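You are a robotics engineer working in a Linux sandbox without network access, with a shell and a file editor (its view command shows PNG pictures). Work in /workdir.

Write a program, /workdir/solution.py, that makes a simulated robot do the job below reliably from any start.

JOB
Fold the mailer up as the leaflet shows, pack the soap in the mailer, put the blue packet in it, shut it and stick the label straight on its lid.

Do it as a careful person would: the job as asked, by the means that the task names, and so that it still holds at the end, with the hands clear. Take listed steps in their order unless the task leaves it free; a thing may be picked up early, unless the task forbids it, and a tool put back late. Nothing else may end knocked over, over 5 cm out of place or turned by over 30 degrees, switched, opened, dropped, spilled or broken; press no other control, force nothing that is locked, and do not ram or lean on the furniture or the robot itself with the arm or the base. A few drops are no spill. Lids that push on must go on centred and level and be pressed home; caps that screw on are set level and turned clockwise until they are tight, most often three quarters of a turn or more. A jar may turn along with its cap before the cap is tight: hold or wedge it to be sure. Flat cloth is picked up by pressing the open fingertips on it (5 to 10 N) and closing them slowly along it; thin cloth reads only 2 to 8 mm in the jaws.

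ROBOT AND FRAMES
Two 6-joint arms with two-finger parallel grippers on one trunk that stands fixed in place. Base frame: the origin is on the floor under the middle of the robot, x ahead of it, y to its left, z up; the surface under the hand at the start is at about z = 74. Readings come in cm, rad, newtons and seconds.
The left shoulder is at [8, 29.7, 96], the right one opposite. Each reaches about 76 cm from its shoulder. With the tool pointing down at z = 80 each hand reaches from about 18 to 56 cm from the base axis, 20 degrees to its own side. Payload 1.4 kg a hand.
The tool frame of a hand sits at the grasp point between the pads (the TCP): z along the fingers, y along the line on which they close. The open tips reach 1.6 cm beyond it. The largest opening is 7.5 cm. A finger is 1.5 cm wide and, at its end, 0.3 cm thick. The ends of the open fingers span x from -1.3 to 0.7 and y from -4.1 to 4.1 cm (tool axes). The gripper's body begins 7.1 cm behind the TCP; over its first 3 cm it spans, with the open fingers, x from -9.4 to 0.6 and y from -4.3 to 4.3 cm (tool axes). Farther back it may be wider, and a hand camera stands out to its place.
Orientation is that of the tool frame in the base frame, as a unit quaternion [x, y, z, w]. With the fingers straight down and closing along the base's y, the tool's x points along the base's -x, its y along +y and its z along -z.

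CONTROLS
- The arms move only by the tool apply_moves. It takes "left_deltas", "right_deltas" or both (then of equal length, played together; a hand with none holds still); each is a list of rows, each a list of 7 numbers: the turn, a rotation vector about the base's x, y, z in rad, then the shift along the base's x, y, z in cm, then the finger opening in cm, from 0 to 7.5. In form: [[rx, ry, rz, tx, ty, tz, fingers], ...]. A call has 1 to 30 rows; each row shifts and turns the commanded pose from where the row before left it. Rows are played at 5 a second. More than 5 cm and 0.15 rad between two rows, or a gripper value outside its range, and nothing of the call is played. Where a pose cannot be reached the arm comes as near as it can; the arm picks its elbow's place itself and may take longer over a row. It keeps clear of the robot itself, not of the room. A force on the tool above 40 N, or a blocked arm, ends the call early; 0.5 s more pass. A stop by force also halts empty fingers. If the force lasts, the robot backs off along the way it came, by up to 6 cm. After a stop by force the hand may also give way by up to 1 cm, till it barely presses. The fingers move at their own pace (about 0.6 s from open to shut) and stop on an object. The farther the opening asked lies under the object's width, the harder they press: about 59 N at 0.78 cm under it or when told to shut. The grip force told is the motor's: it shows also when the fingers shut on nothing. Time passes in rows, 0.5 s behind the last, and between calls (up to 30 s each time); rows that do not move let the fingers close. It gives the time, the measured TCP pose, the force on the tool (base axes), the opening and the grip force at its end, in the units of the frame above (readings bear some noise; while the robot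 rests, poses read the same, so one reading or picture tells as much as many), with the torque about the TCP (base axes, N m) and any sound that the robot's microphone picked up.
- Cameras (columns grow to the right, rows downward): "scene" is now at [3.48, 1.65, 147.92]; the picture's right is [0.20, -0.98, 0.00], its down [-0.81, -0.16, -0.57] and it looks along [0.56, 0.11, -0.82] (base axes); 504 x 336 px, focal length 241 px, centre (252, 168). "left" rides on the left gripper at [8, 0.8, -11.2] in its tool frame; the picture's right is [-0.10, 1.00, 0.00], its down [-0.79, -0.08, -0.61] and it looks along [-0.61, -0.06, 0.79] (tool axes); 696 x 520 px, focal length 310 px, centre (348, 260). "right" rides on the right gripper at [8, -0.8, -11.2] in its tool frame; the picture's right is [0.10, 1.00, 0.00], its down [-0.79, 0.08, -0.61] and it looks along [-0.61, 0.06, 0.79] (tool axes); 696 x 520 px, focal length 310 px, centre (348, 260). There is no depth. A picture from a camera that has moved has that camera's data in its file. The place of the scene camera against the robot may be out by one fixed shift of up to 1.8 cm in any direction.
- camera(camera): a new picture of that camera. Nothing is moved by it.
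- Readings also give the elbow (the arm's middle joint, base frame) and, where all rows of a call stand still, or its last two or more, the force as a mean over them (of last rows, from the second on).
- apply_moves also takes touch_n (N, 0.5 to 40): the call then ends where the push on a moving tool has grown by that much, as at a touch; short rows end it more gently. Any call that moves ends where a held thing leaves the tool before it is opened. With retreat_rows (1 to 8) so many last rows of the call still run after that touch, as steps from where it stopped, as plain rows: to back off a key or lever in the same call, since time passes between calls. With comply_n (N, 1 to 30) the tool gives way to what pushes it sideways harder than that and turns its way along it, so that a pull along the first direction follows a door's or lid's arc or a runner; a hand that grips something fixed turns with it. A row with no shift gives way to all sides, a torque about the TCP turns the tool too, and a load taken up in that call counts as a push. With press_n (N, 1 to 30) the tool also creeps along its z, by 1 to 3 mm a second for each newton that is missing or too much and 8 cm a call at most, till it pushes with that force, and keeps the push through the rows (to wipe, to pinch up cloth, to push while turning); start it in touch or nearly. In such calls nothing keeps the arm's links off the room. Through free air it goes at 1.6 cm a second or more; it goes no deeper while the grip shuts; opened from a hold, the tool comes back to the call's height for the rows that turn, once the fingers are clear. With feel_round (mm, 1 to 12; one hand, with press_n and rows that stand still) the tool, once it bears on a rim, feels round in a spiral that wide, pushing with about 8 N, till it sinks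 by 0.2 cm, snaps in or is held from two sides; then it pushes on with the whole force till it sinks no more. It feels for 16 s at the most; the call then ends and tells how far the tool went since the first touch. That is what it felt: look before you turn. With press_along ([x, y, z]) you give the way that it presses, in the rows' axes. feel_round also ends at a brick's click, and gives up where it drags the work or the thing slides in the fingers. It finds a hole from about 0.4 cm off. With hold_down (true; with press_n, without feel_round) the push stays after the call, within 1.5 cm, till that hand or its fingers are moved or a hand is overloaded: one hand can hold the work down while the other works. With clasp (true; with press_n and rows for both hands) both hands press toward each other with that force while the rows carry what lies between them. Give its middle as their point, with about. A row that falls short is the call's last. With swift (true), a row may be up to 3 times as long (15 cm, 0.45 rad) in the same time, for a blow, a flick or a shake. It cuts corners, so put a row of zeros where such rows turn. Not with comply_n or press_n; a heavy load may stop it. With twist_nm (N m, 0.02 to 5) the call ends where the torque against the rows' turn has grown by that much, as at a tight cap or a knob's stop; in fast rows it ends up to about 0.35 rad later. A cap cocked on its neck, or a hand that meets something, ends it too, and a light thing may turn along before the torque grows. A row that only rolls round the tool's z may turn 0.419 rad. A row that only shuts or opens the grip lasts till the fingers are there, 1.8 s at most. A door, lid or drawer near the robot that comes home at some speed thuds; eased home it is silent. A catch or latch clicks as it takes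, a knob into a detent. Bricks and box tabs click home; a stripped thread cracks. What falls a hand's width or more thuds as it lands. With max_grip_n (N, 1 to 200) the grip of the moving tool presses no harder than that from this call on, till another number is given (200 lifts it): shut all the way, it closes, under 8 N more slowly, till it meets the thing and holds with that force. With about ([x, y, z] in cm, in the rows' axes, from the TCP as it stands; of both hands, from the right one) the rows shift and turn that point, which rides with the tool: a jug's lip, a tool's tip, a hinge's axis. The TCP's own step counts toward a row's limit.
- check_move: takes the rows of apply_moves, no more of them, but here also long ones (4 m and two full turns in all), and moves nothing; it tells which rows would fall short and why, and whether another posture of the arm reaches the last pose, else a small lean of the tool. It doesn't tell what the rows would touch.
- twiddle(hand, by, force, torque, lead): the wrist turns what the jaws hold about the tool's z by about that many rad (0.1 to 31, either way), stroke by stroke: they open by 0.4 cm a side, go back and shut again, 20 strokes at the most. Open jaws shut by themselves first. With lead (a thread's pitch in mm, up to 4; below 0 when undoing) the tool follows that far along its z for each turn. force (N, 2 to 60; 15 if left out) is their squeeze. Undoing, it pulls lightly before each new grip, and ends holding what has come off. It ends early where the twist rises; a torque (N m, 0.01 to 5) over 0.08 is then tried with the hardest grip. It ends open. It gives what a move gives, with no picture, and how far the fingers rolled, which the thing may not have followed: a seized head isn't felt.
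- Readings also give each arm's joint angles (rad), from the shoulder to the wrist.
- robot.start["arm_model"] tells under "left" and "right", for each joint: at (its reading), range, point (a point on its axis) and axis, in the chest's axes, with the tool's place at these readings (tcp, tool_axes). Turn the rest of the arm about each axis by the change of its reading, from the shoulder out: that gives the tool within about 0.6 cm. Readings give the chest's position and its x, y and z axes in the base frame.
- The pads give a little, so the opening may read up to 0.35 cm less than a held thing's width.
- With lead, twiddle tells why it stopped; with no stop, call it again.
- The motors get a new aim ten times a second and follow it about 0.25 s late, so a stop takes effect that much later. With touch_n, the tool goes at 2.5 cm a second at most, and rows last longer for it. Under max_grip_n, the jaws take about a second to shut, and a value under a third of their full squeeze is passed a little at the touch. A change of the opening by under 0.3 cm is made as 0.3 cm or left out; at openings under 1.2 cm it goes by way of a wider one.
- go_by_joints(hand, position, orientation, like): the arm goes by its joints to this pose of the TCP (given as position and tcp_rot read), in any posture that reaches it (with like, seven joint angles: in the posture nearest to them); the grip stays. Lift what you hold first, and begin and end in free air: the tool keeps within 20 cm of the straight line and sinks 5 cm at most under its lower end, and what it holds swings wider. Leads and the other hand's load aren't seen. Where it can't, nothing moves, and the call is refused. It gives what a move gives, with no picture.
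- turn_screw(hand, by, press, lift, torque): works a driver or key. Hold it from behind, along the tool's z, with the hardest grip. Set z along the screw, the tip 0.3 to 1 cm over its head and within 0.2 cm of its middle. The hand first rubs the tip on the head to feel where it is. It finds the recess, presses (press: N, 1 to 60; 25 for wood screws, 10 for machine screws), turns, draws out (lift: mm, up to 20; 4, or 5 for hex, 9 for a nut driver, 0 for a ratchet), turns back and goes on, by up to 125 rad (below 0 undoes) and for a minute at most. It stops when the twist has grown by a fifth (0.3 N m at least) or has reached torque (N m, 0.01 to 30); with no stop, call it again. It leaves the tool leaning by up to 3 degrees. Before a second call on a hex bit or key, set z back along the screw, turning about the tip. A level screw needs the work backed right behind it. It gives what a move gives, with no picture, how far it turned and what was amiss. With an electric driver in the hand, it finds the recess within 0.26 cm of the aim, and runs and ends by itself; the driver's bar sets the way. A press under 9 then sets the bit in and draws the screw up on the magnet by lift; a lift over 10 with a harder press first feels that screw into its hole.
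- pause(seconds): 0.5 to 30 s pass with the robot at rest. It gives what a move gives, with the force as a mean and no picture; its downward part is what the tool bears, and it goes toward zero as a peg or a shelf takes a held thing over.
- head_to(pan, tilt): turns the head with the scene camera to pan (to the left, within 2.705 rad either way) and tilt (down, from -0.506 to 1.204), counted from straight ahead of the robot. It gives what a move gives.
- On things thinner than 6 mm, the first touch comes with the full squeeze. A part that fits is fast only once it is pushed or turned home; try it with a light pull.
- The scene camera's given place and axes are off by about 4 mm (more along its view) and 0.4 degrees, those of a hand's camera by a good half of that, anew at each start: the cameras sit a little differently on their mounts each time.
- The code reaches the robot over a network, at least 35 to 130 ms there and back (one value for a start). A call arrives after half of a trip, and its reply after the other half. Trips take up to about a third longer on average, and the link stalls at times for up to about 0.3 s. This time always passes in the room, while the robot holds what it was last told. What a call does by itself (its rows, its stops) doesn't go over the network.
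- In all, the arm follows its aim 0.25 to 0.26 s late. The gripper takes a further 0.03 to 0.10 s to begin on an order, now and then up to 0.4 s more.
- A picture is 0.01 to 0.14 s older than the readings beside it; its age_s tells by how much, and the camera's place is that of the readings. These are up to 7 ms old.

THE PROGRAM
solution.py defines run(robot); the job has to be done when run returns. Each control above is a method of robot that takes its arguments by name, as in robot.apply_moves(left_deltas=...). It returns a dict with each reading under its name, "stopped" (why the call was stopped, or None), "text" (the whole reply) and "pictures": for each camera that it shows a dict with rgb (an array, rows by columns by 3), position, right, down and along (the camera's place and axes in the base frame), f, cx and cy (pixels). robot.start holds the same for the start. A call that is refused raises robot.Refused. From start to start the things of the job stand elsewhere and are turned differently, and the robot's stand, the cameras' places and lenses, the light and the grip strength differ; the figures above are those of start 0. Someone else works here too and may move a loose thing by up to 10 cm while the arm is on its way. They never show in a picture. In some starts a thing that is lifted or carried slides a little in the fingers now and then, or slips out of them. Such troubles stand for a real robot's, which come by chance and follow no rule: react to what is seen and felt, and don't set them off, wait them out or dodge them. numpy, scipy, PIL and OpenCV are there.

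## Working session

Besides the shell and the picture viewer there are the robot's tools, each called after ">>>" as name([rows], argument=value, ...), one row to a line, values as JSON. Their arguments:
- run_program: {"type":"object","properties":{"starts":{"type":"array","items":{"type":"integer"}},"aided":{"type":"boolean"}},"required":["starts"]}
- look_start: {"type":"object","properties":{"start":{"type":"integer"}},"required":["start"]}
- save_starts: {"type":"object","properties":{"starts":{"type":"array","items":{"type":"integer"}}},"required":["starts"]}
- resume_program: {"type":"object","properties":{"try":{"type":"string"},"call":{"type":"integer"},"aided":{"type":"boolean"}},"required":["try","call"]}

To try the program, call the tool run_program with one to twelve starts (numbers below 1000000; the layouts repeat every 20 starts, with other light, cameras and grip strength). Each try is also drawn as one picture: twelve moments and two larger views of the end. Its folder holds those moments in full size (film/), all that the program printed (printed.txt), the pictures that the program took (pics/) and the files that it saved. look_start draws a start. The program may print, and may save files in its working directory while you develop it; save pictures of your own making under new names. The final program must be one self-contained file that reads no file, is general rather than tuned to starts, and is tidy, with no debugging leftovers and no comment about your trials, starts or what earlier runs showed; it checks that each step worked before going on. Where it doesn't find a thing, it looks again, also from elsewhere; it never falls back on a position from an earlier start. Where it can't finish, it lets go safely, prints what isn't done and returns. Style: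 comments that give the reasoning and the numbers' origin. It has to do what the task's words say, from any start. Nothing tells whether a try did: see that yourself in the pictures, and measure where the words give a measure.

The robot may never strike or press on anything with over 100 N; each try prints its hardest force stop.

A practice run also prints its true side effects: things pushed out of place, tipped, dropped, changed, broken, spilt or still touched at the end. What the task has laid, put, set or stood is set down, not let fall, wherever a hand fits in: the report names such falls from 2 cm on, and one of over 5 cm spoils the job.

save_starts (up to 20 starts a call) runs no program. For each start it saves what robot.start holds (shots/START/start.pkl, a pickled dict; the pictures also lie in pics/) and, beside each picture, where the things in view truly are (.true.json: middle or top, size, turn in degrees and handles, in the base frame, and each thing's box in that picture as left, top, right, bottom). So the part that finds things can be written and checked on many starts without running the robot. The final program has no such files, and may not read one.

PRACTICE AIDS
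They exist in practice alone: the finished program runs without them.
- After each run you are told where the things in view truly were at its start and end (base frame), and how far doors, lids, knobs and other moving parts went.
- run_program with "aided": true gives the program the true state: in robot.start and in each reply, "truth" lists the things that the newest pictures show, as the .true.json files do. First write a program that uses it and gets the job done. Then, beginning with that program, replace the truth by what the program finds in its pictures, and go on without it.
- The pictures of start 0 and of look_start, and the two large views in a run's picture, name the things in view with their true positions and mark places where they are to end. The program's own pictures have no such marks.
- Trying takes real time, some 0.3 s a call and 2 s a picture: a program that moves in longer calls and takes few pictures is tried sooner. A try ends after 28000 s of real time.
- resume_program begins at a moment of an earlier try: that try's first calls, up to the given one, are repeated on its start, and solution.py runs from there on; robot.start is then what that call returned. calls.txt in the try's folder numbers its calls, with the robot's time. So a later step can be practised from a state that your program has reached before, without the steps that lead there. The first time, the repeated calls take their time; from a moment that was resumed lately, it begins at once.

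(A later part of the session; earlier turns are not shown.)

```bash
cd /workdir; cat dev/lib/f_tray.py
```

```text
# --------------------------------------------------------------------------- folding the tray
# A crease springs back to about 0.6 of the angle at which it has been held for some seconds. So
# each flap is folded to about 140 degrees, and then stands nearly square.

MIDDLE = np.array([0.0, 3.84, 0.0])     # of the smallest circle round the flat blank
WALLS = ("front", "back")


def arc(x, crease, radius, angle, toward=1):
    """A point of a wall that is folded by angle about its crease at y = crease."""
    a = np.radians(angle)
    return x, crease + toward * radius * np.cos(a), CARD / 2 + radius * np.sin(a)


def keyed(key, table):
    """Interpolate the columns of a table whose first column is the key."""
    keys, *columns = np.array(table, float).T
    return [np.interp(key, keys, column) for column in columns]


def pressing(frame, points, gap=0.0):
    """(cost, pose) options for pressing on card at these points.

    Pitched by 12 degrees, the hand has its wrist over the fingertips and does not give way.
    """
    tilts = [(0, 12), (0, 19), (0, 6), (0, 26)] + ([] if gap else [(7, 12), (-7, 12)])
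    return [(0.04 * np.hypot(lean, pitch - 12) + 0.15 * k, frame @ hand(x, y, CARD, yaw, lean, pitch, gap, TOE)[0])
            for k, (x, y) in enumerate(points) for yaw in range(-180, 180, 15) for lean, pitch in tilts]


def hold(rig, arm, points, gap, force, beside=(), lid_angles=(), height=3.0):
    """Pin the blank to the table at one of the points, clear of the other hand and of the lid."""
    options = [(cost, [(T, gap)]) for cost, T in pressing(rig.mailer.frame, points, gap)]
    states = [rig.mailer.changed(dict(back=angle, rock=0)) for angle in lid_angles]
    (T, _), = rig.choose(arm, options, states, placed(rig.mailer.frame, rig.other(arm), beside))
    rig.travel(arm, shift(z=height) @ T, gap)
    rig.go(arm, shift(z=0.3) @ T, speed=6)
    rig.press(arm, force)
    rig.expect(dict(rock=0))


def blank_way(rig, goal):
    """Rows of (x, y, yaw) of the blank's middle that take it to goal past the feeder and the clutter."""
    start, end = (np.r_[at(F, MIDDLE)[:2], yaw_of(F)] for F in (rig.mailer.frame, goal))
    edge = at(inv(rig.mailer.frame), rig.mailer.balls()[:, :3])
    fixed = [block for name, block in rig.blocks.items() if name not in GOODS]
    ways = []
    for spin in np.array([0, 360, -360]) + wrap(end[2] - start[2]):
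        last = np.r_[end[:2], start[2] + spin]
        ways.append([start, last])
        for x in range(-8, 9, 4):           # or by way of a place with room to turn
            for y in range(-12, 17, 4):
                pivot = end[:2] + [x, y]
                ways.append([start, np.r_[pivot, start[2]], np.r_[pivot, last[2]], last])
    best = (np.inf, None)
    for way in ways:
        legs = np.linalg.norm(np.diff(way, axis=0) * [1, 1, 0.2], axis=1)
        if legs.sum() < best[0]:
            rows = np.vstack([np.linspace(a, b, int(leg / 1.5) + 2)[1:] for a, b, leg in zip(way, way[1:], legs)])
            points = np.vstack([at(blank_frame(row), edge) for row in rows])
            room = min(block.gaps(as_balls(points)).min() for block in fixed)
            cost = legs.sum() + 20 * max(1.5 - room, 0)
            if cost < best[0]:
                best = (cost, np.vstack([start, rows]))
    return best[1]


def blank_frame(row):
    return on_table(*row) @ shift(*-MIDDLE)


def slide_blank(rig):
    """Slide and turn the flat blank, under a fingertip of each hand, to where the folding begins."""
    goal = rig.sites["lift"]
    for _ in range(15):
        off = inv(goal) @ rig.see().frame
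        if np.linalg.norm(at(off, MIDDLE) - MIDDLE) < 1.5 and abs(yaw_of(off)) < 5:
            return
        rows = blank_way(rig, goal)
        rows = rows[:max(np.count_nonzero(np.abs(rows[:, 2] - rows[0, 2]) < 55), 2)]
        while not drag(rig, rows):
            if len(rows) == 2:
                raise Failed("the blank is out of reach")
            rows = rows[:len(rows) // 2 + 1]
    raise Failed("the blank does not follow the hands")


def drag(rig, rows):
    """One stroke along these rows, if the hands can make it."""
    # The wrists trail by about 1 cm (7 degrees of a turn), and the blank turns less than the hands do.
    ahead = rows - rows[0]
    rows = rows + ahead * [0.08, 0.08, 0.35] + np.clip(ahead * [1, 1, 2], [-1, -1, -7], [1, 1, 7])
    frames = [blank_frame(rows[k]) for k in np.unique(np.linspace(0, len(rows) - 1, 7).round().astype(int))]
    mailers = [rig.mailer.moved(frame) for frame in frames]
    ways = {}
    for arm in rig.arms:
        # All within 9.5 cm of the middle is card. A far blank is taken by its near half.
        bearing = arm.side * (90 + np.clip(4 * (rows[0, 0] - 40), 0, 32)) - ahead[-1, 2] / 2
        point = rows[0, :2] + at(rz(bearing), [9.5, 0, 0])[:2]
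        options = [(cost, [(shift(z=0.3) @ frame @ inv(frames[0]) @ T, 0) for frame in frames])
                   for cost, T in pressing(shift(z=TABLE), [point])]
        try:
            ways[arm] = rig.choose(arm, options, mailers, ways.get(rig.left, ()))
        except Failed:
            return False
    for arm in rig.arms:
        rig.travel(arm, shift(z=2.7) @ ways[arm][0][0], 0)
        rig.engage(arm)
    if np.linalg.norm(rig.see().frame[:3, 3] - frames[0][:3, 3]) < 1:      # else it has been moved meanwhile
        rig.follow({arm: way[:1] for arm, way in ways.items()})
        rig.follow({arm: [STAY] * 5 + way[1:] + [STAY] for arm, way in ways.items()}, 4,
                   press_n=5, press_along=[0, 0, -1])
        rig.follow({arm: [(shift(z=3) @ arm.here, 0)] for arm in rig.arms})
        rig.mailer = rig.mailer.moved(blank_frame(rows[0] + ahead[-1]))
    for arm in rig.arms:
        arm.command, arm.anchor = arm.reading.copy(), None
    return True


def scoop(out, z, angle=0, under=False):
    """The outer finger at the tuck flap's side edge, with the lid raised by angle.

    Upright, its pad lifts the edge by friction; leaning, it is a wedge that slips under the edge.
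    """
    edge = shift(*arc(7.72, WALL_Y, 17.75, angle)) @ shift(z=-CARD / 2)
    if under:
        return moved(edge, hand(out + 1, 0, z + 1.09, 0, 42, 12 + 0.4 * angle, 5, TOE, 1, 1.5))
    return moved(edge, hand(out, 0, z, 4, 8, 0, 5, HEEL, 1))


def lift_lid(rig):
    """Nothing of the flat blank can be gripped: first bend its whole lid up off the table."""
    left, right = rig.arms
    if rig.mailer["back"] > 14:
        return
    slide_blank(rig)
    rig.approach(left, scoop(0.7, 3))
    rig.engage(left)
    hold(rig, right, [(3, 0.5), (5, 0)], 7, 30,
         [scoop(0, 0), scoop(0, 0, 34)] + [scoop(0, 0, angle, True) for angle in (30, 50, 70)], [65])
    rig.see()
    rig.engage(left)
    # The fingertip has to pass a hair over the table, so feel where that is.
    rig.move(left, [scoop(0.7, 0.6)])
    rig.settle(left, placed(left.anchor, left, [scoop(0.7, 0.6)])[0][0])
    rig.feel(left, shift(z=-1.3) @ left.aim, 4, 0.7)
    z = rig.fingertip(left, HEEL, 1)[2]
    # Aiming 1.8 cm into the edge presses it with about 6 N. Past 14 degrees the crease takes a
    # set, and the edge then stays about 1 cm over the table.
    rig.move(left, [scoop(0.7, z + 0.03), scoop(0.05, z + 0.03), scoop(-1.8, z + 0.12)], 1.5)
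    rig.move(left, [scoop(-1.8, z + 0.12, angle) for angle in (10, 25, 34)], 4)
    rig.move(left, [scoop(-1.8, z, 25), scoop(0, z, 20), scoop(1.5, z, 20)], 5)
    rig.move(left, [scoop(1.5, z + 1, 0, True), scoop(1, z + 0.15, 0, True)]
             + [scoop(-1.3, z + 0.15, angle, True) for angle in range(0, 71, 10)])
    rig.move(left, [scoop(-1.3, z + 0.15, angle, True) for angle in (58, 46, 34, 22)]
             + [scoop(1.5, z, 22, True), scoop(3, z, 28, True)])
    left.anchor = None
    rig.see(["back"], [dict(back=24), dict(back=3)])
    rig.lift_off(right, 6)
    if rig.mailer["back"] <= 14:
        raise Failed("the lid did not come up")


def under_front(rock, depth, gap, out, lean):
    """The lower finger reaching under the front wall's edge, with the blank rocked back."""
    grip = hand(*arc(4.5, WALL_Y, 15.55, rock, -1), 90, lean, 35, gap, 0, -1, depth / 0.82)
    return moved(shift(0.7 * depth, -out), grip)


def front_grip(angle, gap=0, radius=2.6, x=5.0, pitch=30):
    """The fingers astride the front wall, which is folded by angle."""
    return hand(*arc(x, -WALL_Y, radius, angle, -1), 90, angle - 90, pitch, gap)


def fold_front(rig):
    """Pressing the bent lid flat rocks the front wall off the table; pinch it and fold it over."""
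    left, right = rig.arms
    if rig.mailer["front"] > 60:
        return
    lift_lid(rig)
    bend = rig.mailer["back"]
    rig.approach(right, under_front(bend, -2, 4, 1.2, -10))
    rig.engage(right)
    (T, _), = rig.choose(left, [(cost, [(T, 0)]) for cost, T in pressing(rig.mailer.frame, [(-4, 17)])],
                         [rig.mailer.changed(dict(back=0, rock=0))], [(right.here, 4)])
    rig.travel(left, shift(*(8 * UP - rig.mailer.frame[:3, 1])) @ T, 0)
    rig.go(left, shift(z=0.3) @ T, speed=6)
    rig.engage(left)
    rig.expect(dict(rock=bend))
    rock = rig.see(["back", "rock"])["rock"]
    rig.engage(right)
    rig.move(right, [under_front(rock, 0.8, 4, 1.2, -10), under_front(rock, 2.7, 3.8, 0.2, -20)])
    rig.lift_off(left, 9)
    rig.approach(left, hand(22, 12, 12, 0, 20, 15))
    rig.pinch(right, 25, "front wall")

    def grip(angle, radius, gap=0):
        return front_grip(angle, gap, radius, 4.5, 35)

    right.anchor = right.anchor @ shift(y=1.5)
    rig.move(right, [grip(70, 4.2), grip(90, 4.2)])
    rig.mailer = rig.mailer.moved(right.anchor).changed(dict(front=86, rock=0))
    rig.carry(right, grip(90, 4.2), rig.sites["walls"])
    # With the crease set down on the table, the floor lies against it and the wall folds.
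    rig.feel(right, shift(z=-2.7) @ right.aim, 5, 1.5)
    radius = rig.fingertip(right)[2] - CARD / 2
    rig.move(right, [grip(angle, radius) for angle in (102, 110, 122, 130, 138, 146)])
    rig.wait(10)
    rig.move(right, [grip(angle, radius) for angle in (130, 110, 88)])
    rig.move(right, [(None, 6.5), STAY])        # wide, for the lid's weight rocks the blank back again
    rig.move(right, [grip(92, 11, 6.5)])
    right.anchor = None
    if rig.see([*WALLS, "rock"], [dict(rock=bend), {}, dict(front=30)])["front"] <= 60:
        raise Failed("the front wall did not stay up")


def behind_lid(angle, x=5.5):
    """The shut fingers under the lid and back wall, which are folded as one by angle."""
    radius, lean, pitch = (np.interp(angle, *keys) for keys in (
        ([100, 130], [15.6, 11]), ([30, 130], [48, 8]), ([30, 80], [15, 0])))
    return hand(*arc(x, WALL_Y, radius, angle), 0, lean, pitch, 0, TOE)


BESIDE_LID = [hand(x, 22, z, 0, 48, 15, 0, TOE) for x, z in ((11, 4), (9.5, 2), (5.5, 2))]


def fold_back(rig):
    left, right = rig.arms
    rig.approach(left, BESIDE_LID[0])
    rig.engage(left)
    hold(rig, right, [(17.5, 0), (18.5, -2)], 2.5, 25, [behind_lid(angle) for angle in (60, 90, 120, 148)],
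         range(60, 141, 10), 3 + 0.12 * rig.mailer["rock"])
    rig.see(WALLS)
    rig.engage(left)
    rig.move(left, BESIDE_LID + [behind_lid(angle) for angle in range(28, 149, 10)], 8)
    rig.wait(10)
    rig.move(left, [behind_lid(angle) for angle in range(140, 55, -10)], 8)
    left.anchor = None
    rig.see(WALLS, [dict(back=82), dict(back=55), {}])
    rig.lift_off(right)
    if rig.mailer["back"] < 72:
        raise Failed("the back wall did not stay up")


def take_front(rig, arm, angle, site):
    """Pinch the front wall, and hold the mailer down by it at a site."""
    for _ in range(2):
        frame = rig.see(loose_creases(rig)).frame
        above, astride = rig.choose(arm, [          # near the trunk, the hand has to lean away from it
            (0.08 * lean, placed(frame @ shift(y=-0.5 - 0.07 * lean), arm,
                                 [front_grip(90 + lean, 5, radius) for radius in (7.5, 2.6)])) for lean in (0, 6, 12)])
        rig.travel(arm, *above)
    rig.engage(arm)
    rig.go(arm, *astride, speed=6)
    rig.pinch(arm, 25, "front wall")
    rig.carry(arm, front_grip(angle), site)
    rig.move(arm, [moved(shift(z=-0.3), front_grip(angle))])
    rig.expect(dict(front=angle))


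def leave_front(rig, arm, angle):
    rig.move(arm, [front_grip(angle), front_grip(angle, 3)])
    rig.move(arm, [front_grip(angle, 3, 8)])
    arm.anchor = None


def loose_creases(rig):
    """The creases that stand wherever they have sprung back to. A locked side holds the walls square."""
    return () if rig.mailer["inner+"] > 89 else WALLS


def pushing(panel, angles, point, attitude):
    """The shut fingers against a panel's outer face, their tip over a point of the flat blank."""
    P = folded(angles)[panel]
    T = hand(*at(P, [*point, 0]), *attitude)[0]
    balls = HAND_BALLS[HAND_BALLS[:, 4] != 0]
    p = at(inv(P) @ T, balls[:, :3])
    normals, offsets = PANEL_SIDES[panel]
    over = (p[:, :2] @ normals.T - offsets).max(1) < 0.5 * balls[:, 3]
    return shift(*-P[:3, 2] * np.max((p[:, 2] + balls[:, 3])[over], initial=0)) @ T, 0


# For each flap: where to push it, from which side the hand comes, and rows of (flap's angle, yaw,
# lean, pitch) that keep the hand clear of the lid and of the other hand. The ears are pushed low:
# higher up, the push would tip their wall and not fold them.
PUSHES = {
    "back ear+": ((13.0, 6.5), (3, 0, 2.5), [(-15, 10, 42, 0), (0, 10, 42, 0), (50, 3, 34, 29), (95, -4, 33, 32),
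                                            (142, -4, 29, 39)]),
    "front ear+": ((13.0, -6.6), (3, 0, 2.5), [(-15, 34, 33, 21), (0, 34, 33, 21), (50, 33, 18, 21),
                                              (95, 35, 10, 40), (142, 70, 10, 40)]),
    "wing+": ((11.9, 15.3), (3, 0, 1), [(-18, 95, 8, 42), (0, 95, 8, 42), (50, 95, -5, 42), (95, 95, -36, 42),
                                       (142, 85, -55, 42)]),
    "tuck": ((3, 24.1), (1, 0, 2.5), [(-10, 90, -35, 30), (50, 90, -35, 30), (142, 90, -25, 30)]),
}


def flap_way(flap, angles):
    """The fingers' way to a flap and round with it, with the other creases at these angles."""
    point, side, attitudes = PUSHES[flap]
    creases = {name: angles.get(name, 0) for name in (*WALLS, "lid")}
    way = [pushing(flap, {**creases, flap: angle}, point, keyed(angle, attitudes))
           for angle in (attitudes[0][0], *range(0, 150, 18))]
    return [moved(shift(*side), way[0])] + way


def fold_flap(rig, arm, flap, loose):
    """Fold an ear, a wing or the tuck flap, at this hand's end, while the other hand holds on."""
    name = flap.replace("+", arm.end)
    if rig.mailer[name] > 65:
        return
    rig.approach(arm, flap_way(flap, rig.mailer.state)[0])
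    way = flap_way(flap, rig.see(loose).state)
    rig.engage(arm)
    rig.move(arm, way[:3], 7)
    if "ear" in flap:
        rig.move(arm, way[3:], 7)
    else:                       # the longer creases are stiff enough to hold the wrist back
        rig.push(arm, placed(arm.anchor, arm, way[3:]))
    rig.wait(6)
    rig.move(arm, way[:4:-1] + [moved(shift(*1.3 * np.array(PUSHES[flap][1])), way[5])], 8)
    arm.anchor = None
    if rig.see(loose, [{name: 84}, {name: 30}, {}])[name] < 65:
        raise Failed(f"the {flap.strip('+')} did not stay folded")


def fold_ears(rig, arm):
    """Fold in the two ears at this hand's end, while the other hand holds the front wall."""
    holder = rig.other(arm)
    take_front(rig, holder, 84, rig.sites["ears" + arm.end])
    for ear in ("back ear+", "front ear+"):
        fold_flap(rig, arm, ear, ["back"])
    if arm is rig.left:         # else the holder stays for the side wall
        leave_front(rig, holder, 84)


def under_side(angles, out=19.1):
    """The inner finger under a side's far end, for these angles of its three creases.

    The hand opens on the way, so that the outer finger comes down behind the outer wall.
    """
    total = sum(angles)
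    P = folded(dict(zip(("side+", "rim+", "inner+"), angles)))["inner+"]
    lean = np.interp(total, [0, 60, 90, 150, 200, 240], [52, 28, 15, 8, 8, 0])
    pitch = np.interp(total, [0, 120, 220], [3, 16, 24])
    gap = np.interp(total, [50, 110, 200, 245], [0, 6.5, 6.5, 4.5])
    return hand(*at(P, [out, -2, np.interp(total, [0, 110], [-1.6, -0.25])]), 0, lean, pitch, gap, 0, -1)


def side_grip(gap, z=2.3):
    """The fingers astride a side's double wall."""
    return hand(9.0, -1.6, z, 0, 0, 24, gap)


def tilt(angle, pivot):
    """Raises the +x end by angle about the line x = pivot."""
    return shift(x=pivot) @ ry(-angle) @ shift(x=-pivot)


def raise_side(rig, arm, holding, angle, pivot):
    """The holder tips the mailer, the other hand slips under the flat side, and the mailer comes down.

    holding(k) is the holder's grip, from k = 0 (tipped) to 1 (down again).
    """
    holder = rig.other(arm)
    rig.approach(arm, moved(tilt(angle, pivot), under_side((0, 0, 0), 23)))
    rig.see(loose_creases(rig))
    rig.engage(arm)
    rig.move(holder, [moved(tilt(-angle, -pivot), holding(0))], 5)
    rig.move(arm, [moved(tilt(angle, pivot), under_side((side, 0, 0))) for side in (-3, 12)])
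    steps = (0.25, 0.5, 0.75, 1)
    rig.follow({
        arm: placed(arm.anchor, arm, [moved(tilt(angle * (1 - k), pivot), under_side((12 + 48 * k, 0, 0)))
                                      for k in steps]),
        holder: placed(holder.anchor, holder, [moved(tilt(-angle * (1 - k), -pivot), holding(k)) for k in steps]),
    }, 6)


def roll(rig, arm, *stages):
    """Lead the side's far end through these angles of its creases."""
    for a, b in zip(stages, stages[1:]):
        rig.move(arm, [under_side(angles) for angles in np.linspace(a, b, 7)[1:]])
    rig.expect({name + arm.end: angle for name, angle in zip(("side", "rim", "inner"), stages[-1])})


def on_ears(angles, z):
    """One fingertip on the top edge of each ear."""
    P = folded(angles)
    a, b = at(P["front ear+"], [12.5, -9.33, CARD / 2]), at(P["back ear+"], [12.5, 9.33, CARD / 2])
    return hand(*(a + b) / 2 + z * UP, np.degrees(np.arctan2(b[1] - a[1], b[0] - a[0])), 0, 16,
                np.linalg.norm(b - a) - 0.3)


SQUARE = dict.fromkeys(("front", "back", "front ear+", "back ear+"), 92)


def square_walls(rig, arm):
    """Press on the ears at this hand's end. That stands both walls square, which the other side
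    needs to close over its ears."""
    def ears(k):
        now = {name: rig.mailer[name.replace("+", arm.end)] for name in SQUARE}
        return {name: now[name] + k * (SQUARE[name] - now[name]) for name in SQUARE}

    rig.approach(arm, on_ears(ears(0), 1.5))
    rig.see([*WALLS, "side+", "rim+", "inner+"])
    rig.engage(arm)
    rig.move(arm, [on_ears(ears(0), 1.0)])
    rig.settle(arm, placed(arm.anchor, arm, [on_ears(ears(0), 1.0)])[0][0])
    rig.move(arm, [on_ears(ears(0), 0)], 2)
    for k in (0.5, 1):
        rig.move(arm, [on_ears(ears(k), -0.15 * k)], 2)
    rig.press(arm, 10)


def lock_side(rig, arm, heard):
    """Squeeze the double wall until its tab clicks into the floor's slot.

    A hard squeeze drags the tab across the floor, but tilts the wall's top; under a light one the
    top can settle, and a push down seats the tab.
    """
    for _ in range(4):
        for gap, z in ((3, 1.9), (2.2, 1.8), (1.2, 2.2)):
            if gap < arm.gap_command:
                rig.move(arm, [side_grip(gap, z), STAY], 3, max_grip_n=45)
        rig.move(arm, [side_grip(0)] + [STAY] * 8, 4, max_grip_n=7)
        for z in (1.8, 1.3, 0.8):
            if rig.clicks == heard:
                rig.move(arm, [side_grip(0, z), STAY], 2)
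        rig.move(arm, [(None, 1.6)])
        rig.move(arm, [side_grip(1.6)], 4)
        if rig.clicks > heard:
            rig.expect({"front": 90, "back": 90, **{name + arm.end: angle for name, angle in (
                ("front ear", 90), ("back ear", 90), ("side", 90), ("rim", 81), ("inner", 99))}})
            return
    raise Failed("a side wall did not click into the floor")


def first_side(rig):
    left, right = rig.arms
    heard = rig.clicks
    if left.anchor is None:
        take_front(rig, left, 84, rig.sites["ears+"])
    raise_side(rig, right, lambda k: moved(tilt(1.5 * k, 20), front_grip(78 if k == 0 else 84 + 7 * k)), 13, -20)
    rig.expect(dict(front=85))
    roll(rig, right, (60, 0, 0), (92, 15, 12), (92, 60, 20))
    leave_front(rig, left, 90)
    square_walls(rig, left)
    roll(rig, right, (92, 60, 20), (92, 92, 30), (92, 92, 65))
    lock_side(rig, right, heard)
    rig.move(right, [(None, 0)] * 5, max_grip_n=15)
    rig.lift_off(left)


def second_side(rig):
    left, right = rig.arms
    heard = rig.clicks
    rig.approach(left, hand(22, -2, 14, 0, 25, 10))
    rig.carry(right, side_grip(0), rig.sites["side-"])
    raise_side(rig, left, lambda k: side_grip(0, 2.3 - 0.3 * k), 9, -9.5)
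    roll(rig, left, (60, 0, 0), (92, 15, 12), (92, 92, 25), (92, 92, 65))
    lock_side(rig, left, heard)
    for arm in rig.arms:
        if arm is right:
            rig.rest(left)
            rig.carry(right, side_grip(0), rig.sites["pack"])
        rig.move(arm, [(None, 4)])
        rig.move(arm, [side_grip(4, 9)])
        arm.anchor = None
    rig.rest(right)
```

```bash
cd /workdir; sed -n 70,140p dev/lib/e_rig.py; cat dev/lib/h_main.py
```

```text
                count = max(count, int(np.ceil(max(d / min(speed / 5, 4.0),
                                                   w / min(np.radians(3 * speed / 5), 0.13)))))
            for arm, (A, B) in legs.items():
                steps[arm] += [(blend(A, B, (i + 1) / count), last[arm][1]) for i in range(count)]
        return steps

    def follow(self, ways, speed=10.0, **options):
        """Play the waypoints. Returns why the robot stopped early, or None."""
        steps = self.steps(ways, speed)
        while any(steps.values()):
            for arm, ahead in steps.items():
                starts = [arm.command] + [T for T, _ in ahead]
                options[arm.name + "_deltas"] = [
                    [*np.concatenate(step_between(A, B)[::-1]).tolist(), gap]
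                    for A, (B, gap) in zip(starts, ahead[:30])]
            stopped = self.note(self.robot.apply_moves(**options))["stopped"]
            row = re.search(r"row (\d+)", stopped or "")
            played = max(int(row[1]), 1) if row else 30
            for arm in self.arms:
                if stopped and f"({arm.name} hand)" in stopped and arm not in steps:
                    steps[arm] = [(arm.command, arm.gap_command)] * len(steps[self.other(arm)])
            for arm, ahead in steps.items():
                arm.command, arm.gap_command = ahead[:played][-1]
                steps[arm] = ahead[played:]
                if stopped:
                    if steps[arm]:
                        steps[arm].insert(0, (blend(arm.reading, arm.command, 0.6), arm.gap_command))
                    arm.command = arm.reading.copy()
            # Card that slides off a pushing finger is reported as a held thing that got away.
            if stopped and "left the tool" not in stopped:
                return stopped
        return None

    def go(self, arm, T=None, gap=None, speed=10.0, **options):
        return self.follow({arm: [(T, gap)]}, speed, **options)

    def feel(self, arm, T, force, speed):
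        """Go toward T until the hand meets something. Returns whether it did.

        The joints' friction can pass for a touch, so only a second stop at the same place counts.
        """
        last = None
        for _ in range(8):
            if not self.go(arm, T, speed=speed, touch_n=force):
                return False
            if last is not None and np.linalg.norm(arm.reading[:3, 3] - last) < 0.15:
                break
            last = arm.reading[:3, 3]
        return True

    def push(self, arm, way, speed=8.0, gain=(0.9, 0.9, 0.45), most=3.0):
        """Follow the waypoints against a load, aiming ahead by what the soft wrist gives."""
        for T, gap in way:
            for _ in range(3):
                give = at(arm.aim, FINGERTIP) - at(arm.here, FINGERTIP)
                if self.go(arm, shift(*np.clip(give, -most, most) * gain) @ T, gap, speed):
                    raise Failed(f"the {arm.name} hand was stopped")
                if np.linalg.norm(at(arm.here, FINGERTIP) - at(T, FINGERTIP)) < 0.6:
                    break

    def settle(self, arm, T, within=0.08):
        """In free air: take out what friction and sag leave between the aim and the tool."""
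        for _ in range(3):
            if np.linalg.norm(at(arm.here, FINGERTIP) - at(T, FINGERTIP)) < within:
                break
            arm.command = blend(arm.command, arm.reading, 0.7)
            self.go(arm, T)

    def swing(self, arm, T, gap=None, start=None):
        """Waypoints to T along which the joints turn evenly, and so stay within their ranges."""
        a = arm.joints(arm.command) if start is None else arm.motor_joints(start)
# --------------------------------------------------------------------------- laying out the work

def stages(rig):
    """For each stage: where the mailer lies best for the arms on a bare table, how it is folded
    then, and the widest poses of the left and the right hand."""
    walls = dict(front=84, back=82)
    ears = dict.fromkeys(("front", "back", "front ear-", "back ear-", "front ear+", "back ear+"), 90)
    side = {**ears, "side+": 90, "rim+": 90, "inner+": 90}
    tray = {**side, "side-": 90, "rim-": 90, "inner-": 90}
    pushes = {flap: flap_way(flap, walls if "ear" in flap else tray)[::3] for flap in PUSHES}
    ear_pushes = pushes["front ear+"] + pushes["back ear+"]

    def rolling(angle, pivot):
        return [moved(tilt(angle, pivot), under_side((0, 0, 0), 23)), under_side((60, 0, 0)),
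                under_side((92, 60, 20)), side_grip(4, 9)]

    return {
        "lift": ((33.5, 5, -60), {}, [scoop(0.7, 0), scoop(1.5, 1, 0, True), scoop(-1.3, 0, 70, True)],
                 [under_front(25, -2, 4, 1.2, -10), under_front(25, 2.7, 3.8, 0.2, -20)]),
        "walls": ((34.5, 5, -99), dict(front=86), [BESIDE_LID[0], BESIDE_LID[-1], behind_lid(90), behind_lid(148)],
                  [moved(shift(y=-2), front_grip(96, 5)), front_grip(146, 0, 4.2, 4.5, 35),
                   hand(17.5, 0, CARD, 90, 0, 12, 2.5)]),
        "ears-": ((39, 4, -90), walls, ear_pushes, [front_grip(84, 4)]),
        "ears+": ((39, 4, -90), walls, [front_grip(78, 4), on_ears(SQUARE, 0)], ear_pushes + rolling(13, -20)),
        "side-": ((39, 4, -90), side, rolling(9, -9.5), [side_grip(0)]),
        "pack": ((39, 4, -90), tray, [lid_grip(), lid_grip(4, 8), hand(-2.55, 0, 1, 90, 0, 15, 6)],
                 [side_grip(4, 9)] + pushes["wing+"] + pushes["tuck"]),
        "wing": ((39, 4, -90), tray, pushes["wing+"], [front_grip(90)]),
        "shut": ((39, 4, -90), tray, [],
                 [front_grip(90), *wedge_entry(0), wedge(50, -47, 2.3), wedge(80, -47, 2.3), wedge(90, 2, 5, 15)]
                 + [moved(ON_LID, grip) for grip in LabelGrip(lower_finger(rig), 20 * lower_finger(rig)).laying()]),
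    }


def over_table(rig, points):
    """How far the outermost of the points is within the table's edge."""
    return min(cv2.pointPolygonTest(rig.table, (float(x), float(y)), True) for x, y, _ in points)


def choose_site(rig, best_place, angles, *grips):
    """The place nearest to the best one at which mailer and hands keep clear of what stands about."""
    edge = at(shift(z=-TABLE), Mailer(0, 0, 0).changed(angles).balls()[:, :3])
    fixed = [block for name, block in rig.blocks.items() if name not in GOODS]

    def rooms(site):
        yield over_table(rig, at(site, rectangle((2 * SIDE_X, 2 * WALL_Y)))) + 1
        balls = as_balls(at(site, edge))
        yield min(block.gaps(balls).min() for block in fixed) - 1
        for arm, way in zip(rig.arms, grips):
            for T, gap in placed(site, arm, way):
                yield 10 * arm.slack(T)
                balls = arm_balls(arm, T, gap)
                yield min(TRUNK.gaps(balls).min() - 1.5, *(block.gaps(balls).min() - 0.5 for block in fixed))

    offsets = np.array(list(product(range(-8, 9, 1), range(-12, 21, 2), range(-24, 25, 4))))
    costs = np.linalg.norm(offsets * [0.1, 0.05, 0.04], axis=1)
    best, chosen = -np.inf, None
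    for k in np.argsort(costs):
        site, room = on_table(*(offsets[k] + best_place)), 1.5
        for each in rooms(site) if room - costs[k] > best else ():
            room = min(room, each)
            if room - costs[k] <= best:
                break
        if room - costs[k] > best:
            best, chosen = room - costs[k], site
    return chosen


def survey(rig):
    """Calibrate, find everything on the table, and decide where each stage is to be done."""
    rig.mailer, rig.blocks = None, {}
    rig.mailer = calibrate(rig)
    view = rig.overview()
    rig.table = table_outline(view)
    for name in ("feeder", *GOODS):
        look_for(rig, name)
    for k, block in enumerate(find_clutter(view, rig.mailer, list(rig.blocks.values()))):
        rig.blocks[f"thing {k + 1}"] = block
    rig.sites = {name: choose_site(rig, *stage) for name, stage in stages(rig).items()}


def work_area(rig):
    """Balls on all that the mailer and the hands will sweep close over the table."""
    balls = [rig.mailer.moved(blank_frame(row)).balls() for row in blank_way(rig, rig.sites["lift"])[1::2]]
    for name, (_, angles, *grips) in stages(rig).items():
        balls.append(rig.mailer.moved(rig.sites[name]).changed(angles).balls())
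        balls += [arm_balls(arm, *grip) for arm, way in zip(rig.arms, grips)
                  for grip in placed(rig.sites[name], arm, way)]
    balls = np.vstack(balls)
    return balls[balls[:, 2] - balls[:, 3] < TABLE + 5]


def make_room(rig):
    """Put the goods aside if they lie where the mailer is to be folded."""
    left = rig.left
    rig.see()
    area = work_area(rig)
    for name in GOODS:
        look_for(rig, name)
        if rig.blocks[name].gaps(area).min() > 2:
            continue
        spots = np.array([(x, y, TABLE, 0) for x in range(22, 53) for y in range(20, 64)
                          if 22 < np.hypot(x - left.foot[0], y - left.foot[1]) < 46])
        room = np.min([ball_gaps(spots, area), [over_table(rig, [spot[:3]]) + 2 for spot in spots]]
                      + [block.gaps(spots) for other, block in rig.blocks.items() if other != name], axis=0)
        x, y = spots[np.argmax(np.minimum(room, 9) - 0.02 * np.hypot(spots[:, 0] - 36, spots[:, 1] - 32)), :2]
        goal = pick_up(rig, name, [on_table(x, y, yaw) for yaw in range(0, 360, 45)])
        rig.travel(left, shift(z=3.5) @ goal, speed=15)
        set_down(rig, name, goal)
        rig.rest(left)
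        look_for(rig, name)


# --------------------------------------------------------------------------- the job

STEPS = (
    ("finding the things", survey),
    ("making room", make_room),
    ("folding the front wall", fold_front),
    ("folding the back wall", fold_back),
    ("folding the left ears", lambda rig: fold_ears(rig, rig.left)),
    ("folding the right ears", lambda rig: fold_ears(rig, rig.right)),
    ("locking the right side", first_side),
    ("locking the left side", second_side),
    ("packing the soap", lambda rig: pack(rig, "soap")),
    ("packing the blue packet", lambda rig: pack(rig, "packet")),
    ("folding the right wing and the tuck flap", fold_flaps),
    ("folding the left wing", fold_last_wing),
    ("shutting the lid", shut_lid),
    ("laying the label on the lid", lay_label),
    ("pressing the label down", press_label),
)


def let_go(rig):
    """Set down what is carried, free both hands and take them out of the way."""
    for arm in rig.arms:
        arm.command = arm.reading.copy()
        if len(arm.load):
            rig.feel(arm, shift(z=TABLE + TIP - arm.here[2, 3]) @ arm.here, 4, 2.5)
        if arm.gap > arm.gap_command + CARD / 2:
            rig.follow({arm: [(None, min(arm.gap + 1.5, 7.5))] * 2})
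    for arm in rig.arms:
        if arm.anchor is not None or rig.clearance(arm, arm_balls(arm, arm.here, arm.gap)) < 1:
            back = [shift(z=0.3 * d) @ arm.here @ shift(z=-d) for d in range(1, 8)]
            rig.follow({arm: [(T, None) for T in back if arm.slack(T) > 0] + [STAY]}, 5)
        arm.command, arm.anchor, arm.load = arm.reading.copy(), None, NO_LOAD
    for arm in rig.arms:
        try:
            rig.rest(arm)
        except Failed as why:
            print(f"The {arm.name} hand stays where it is: {why}.")


def attempt(rig, name, step):
    for _ in range(4):
        try:
            step(rig)
            return True
        except (Failed, rig.robot.Refused) as why:
            print(f"Trouble in {name}: {why}.")
            let_go(rig)
    return False


def run(robot):
    rig = Rig(robot)
    for k, (name, step) in enumerate(STEPS):
        if not attempt(rig, name, step):
            print("Not done: " + ", ".join(name for name, _ in STEPS[k:]) + ".")
            return
    print("The mailer is folded, packed, shut and labelled.")
```

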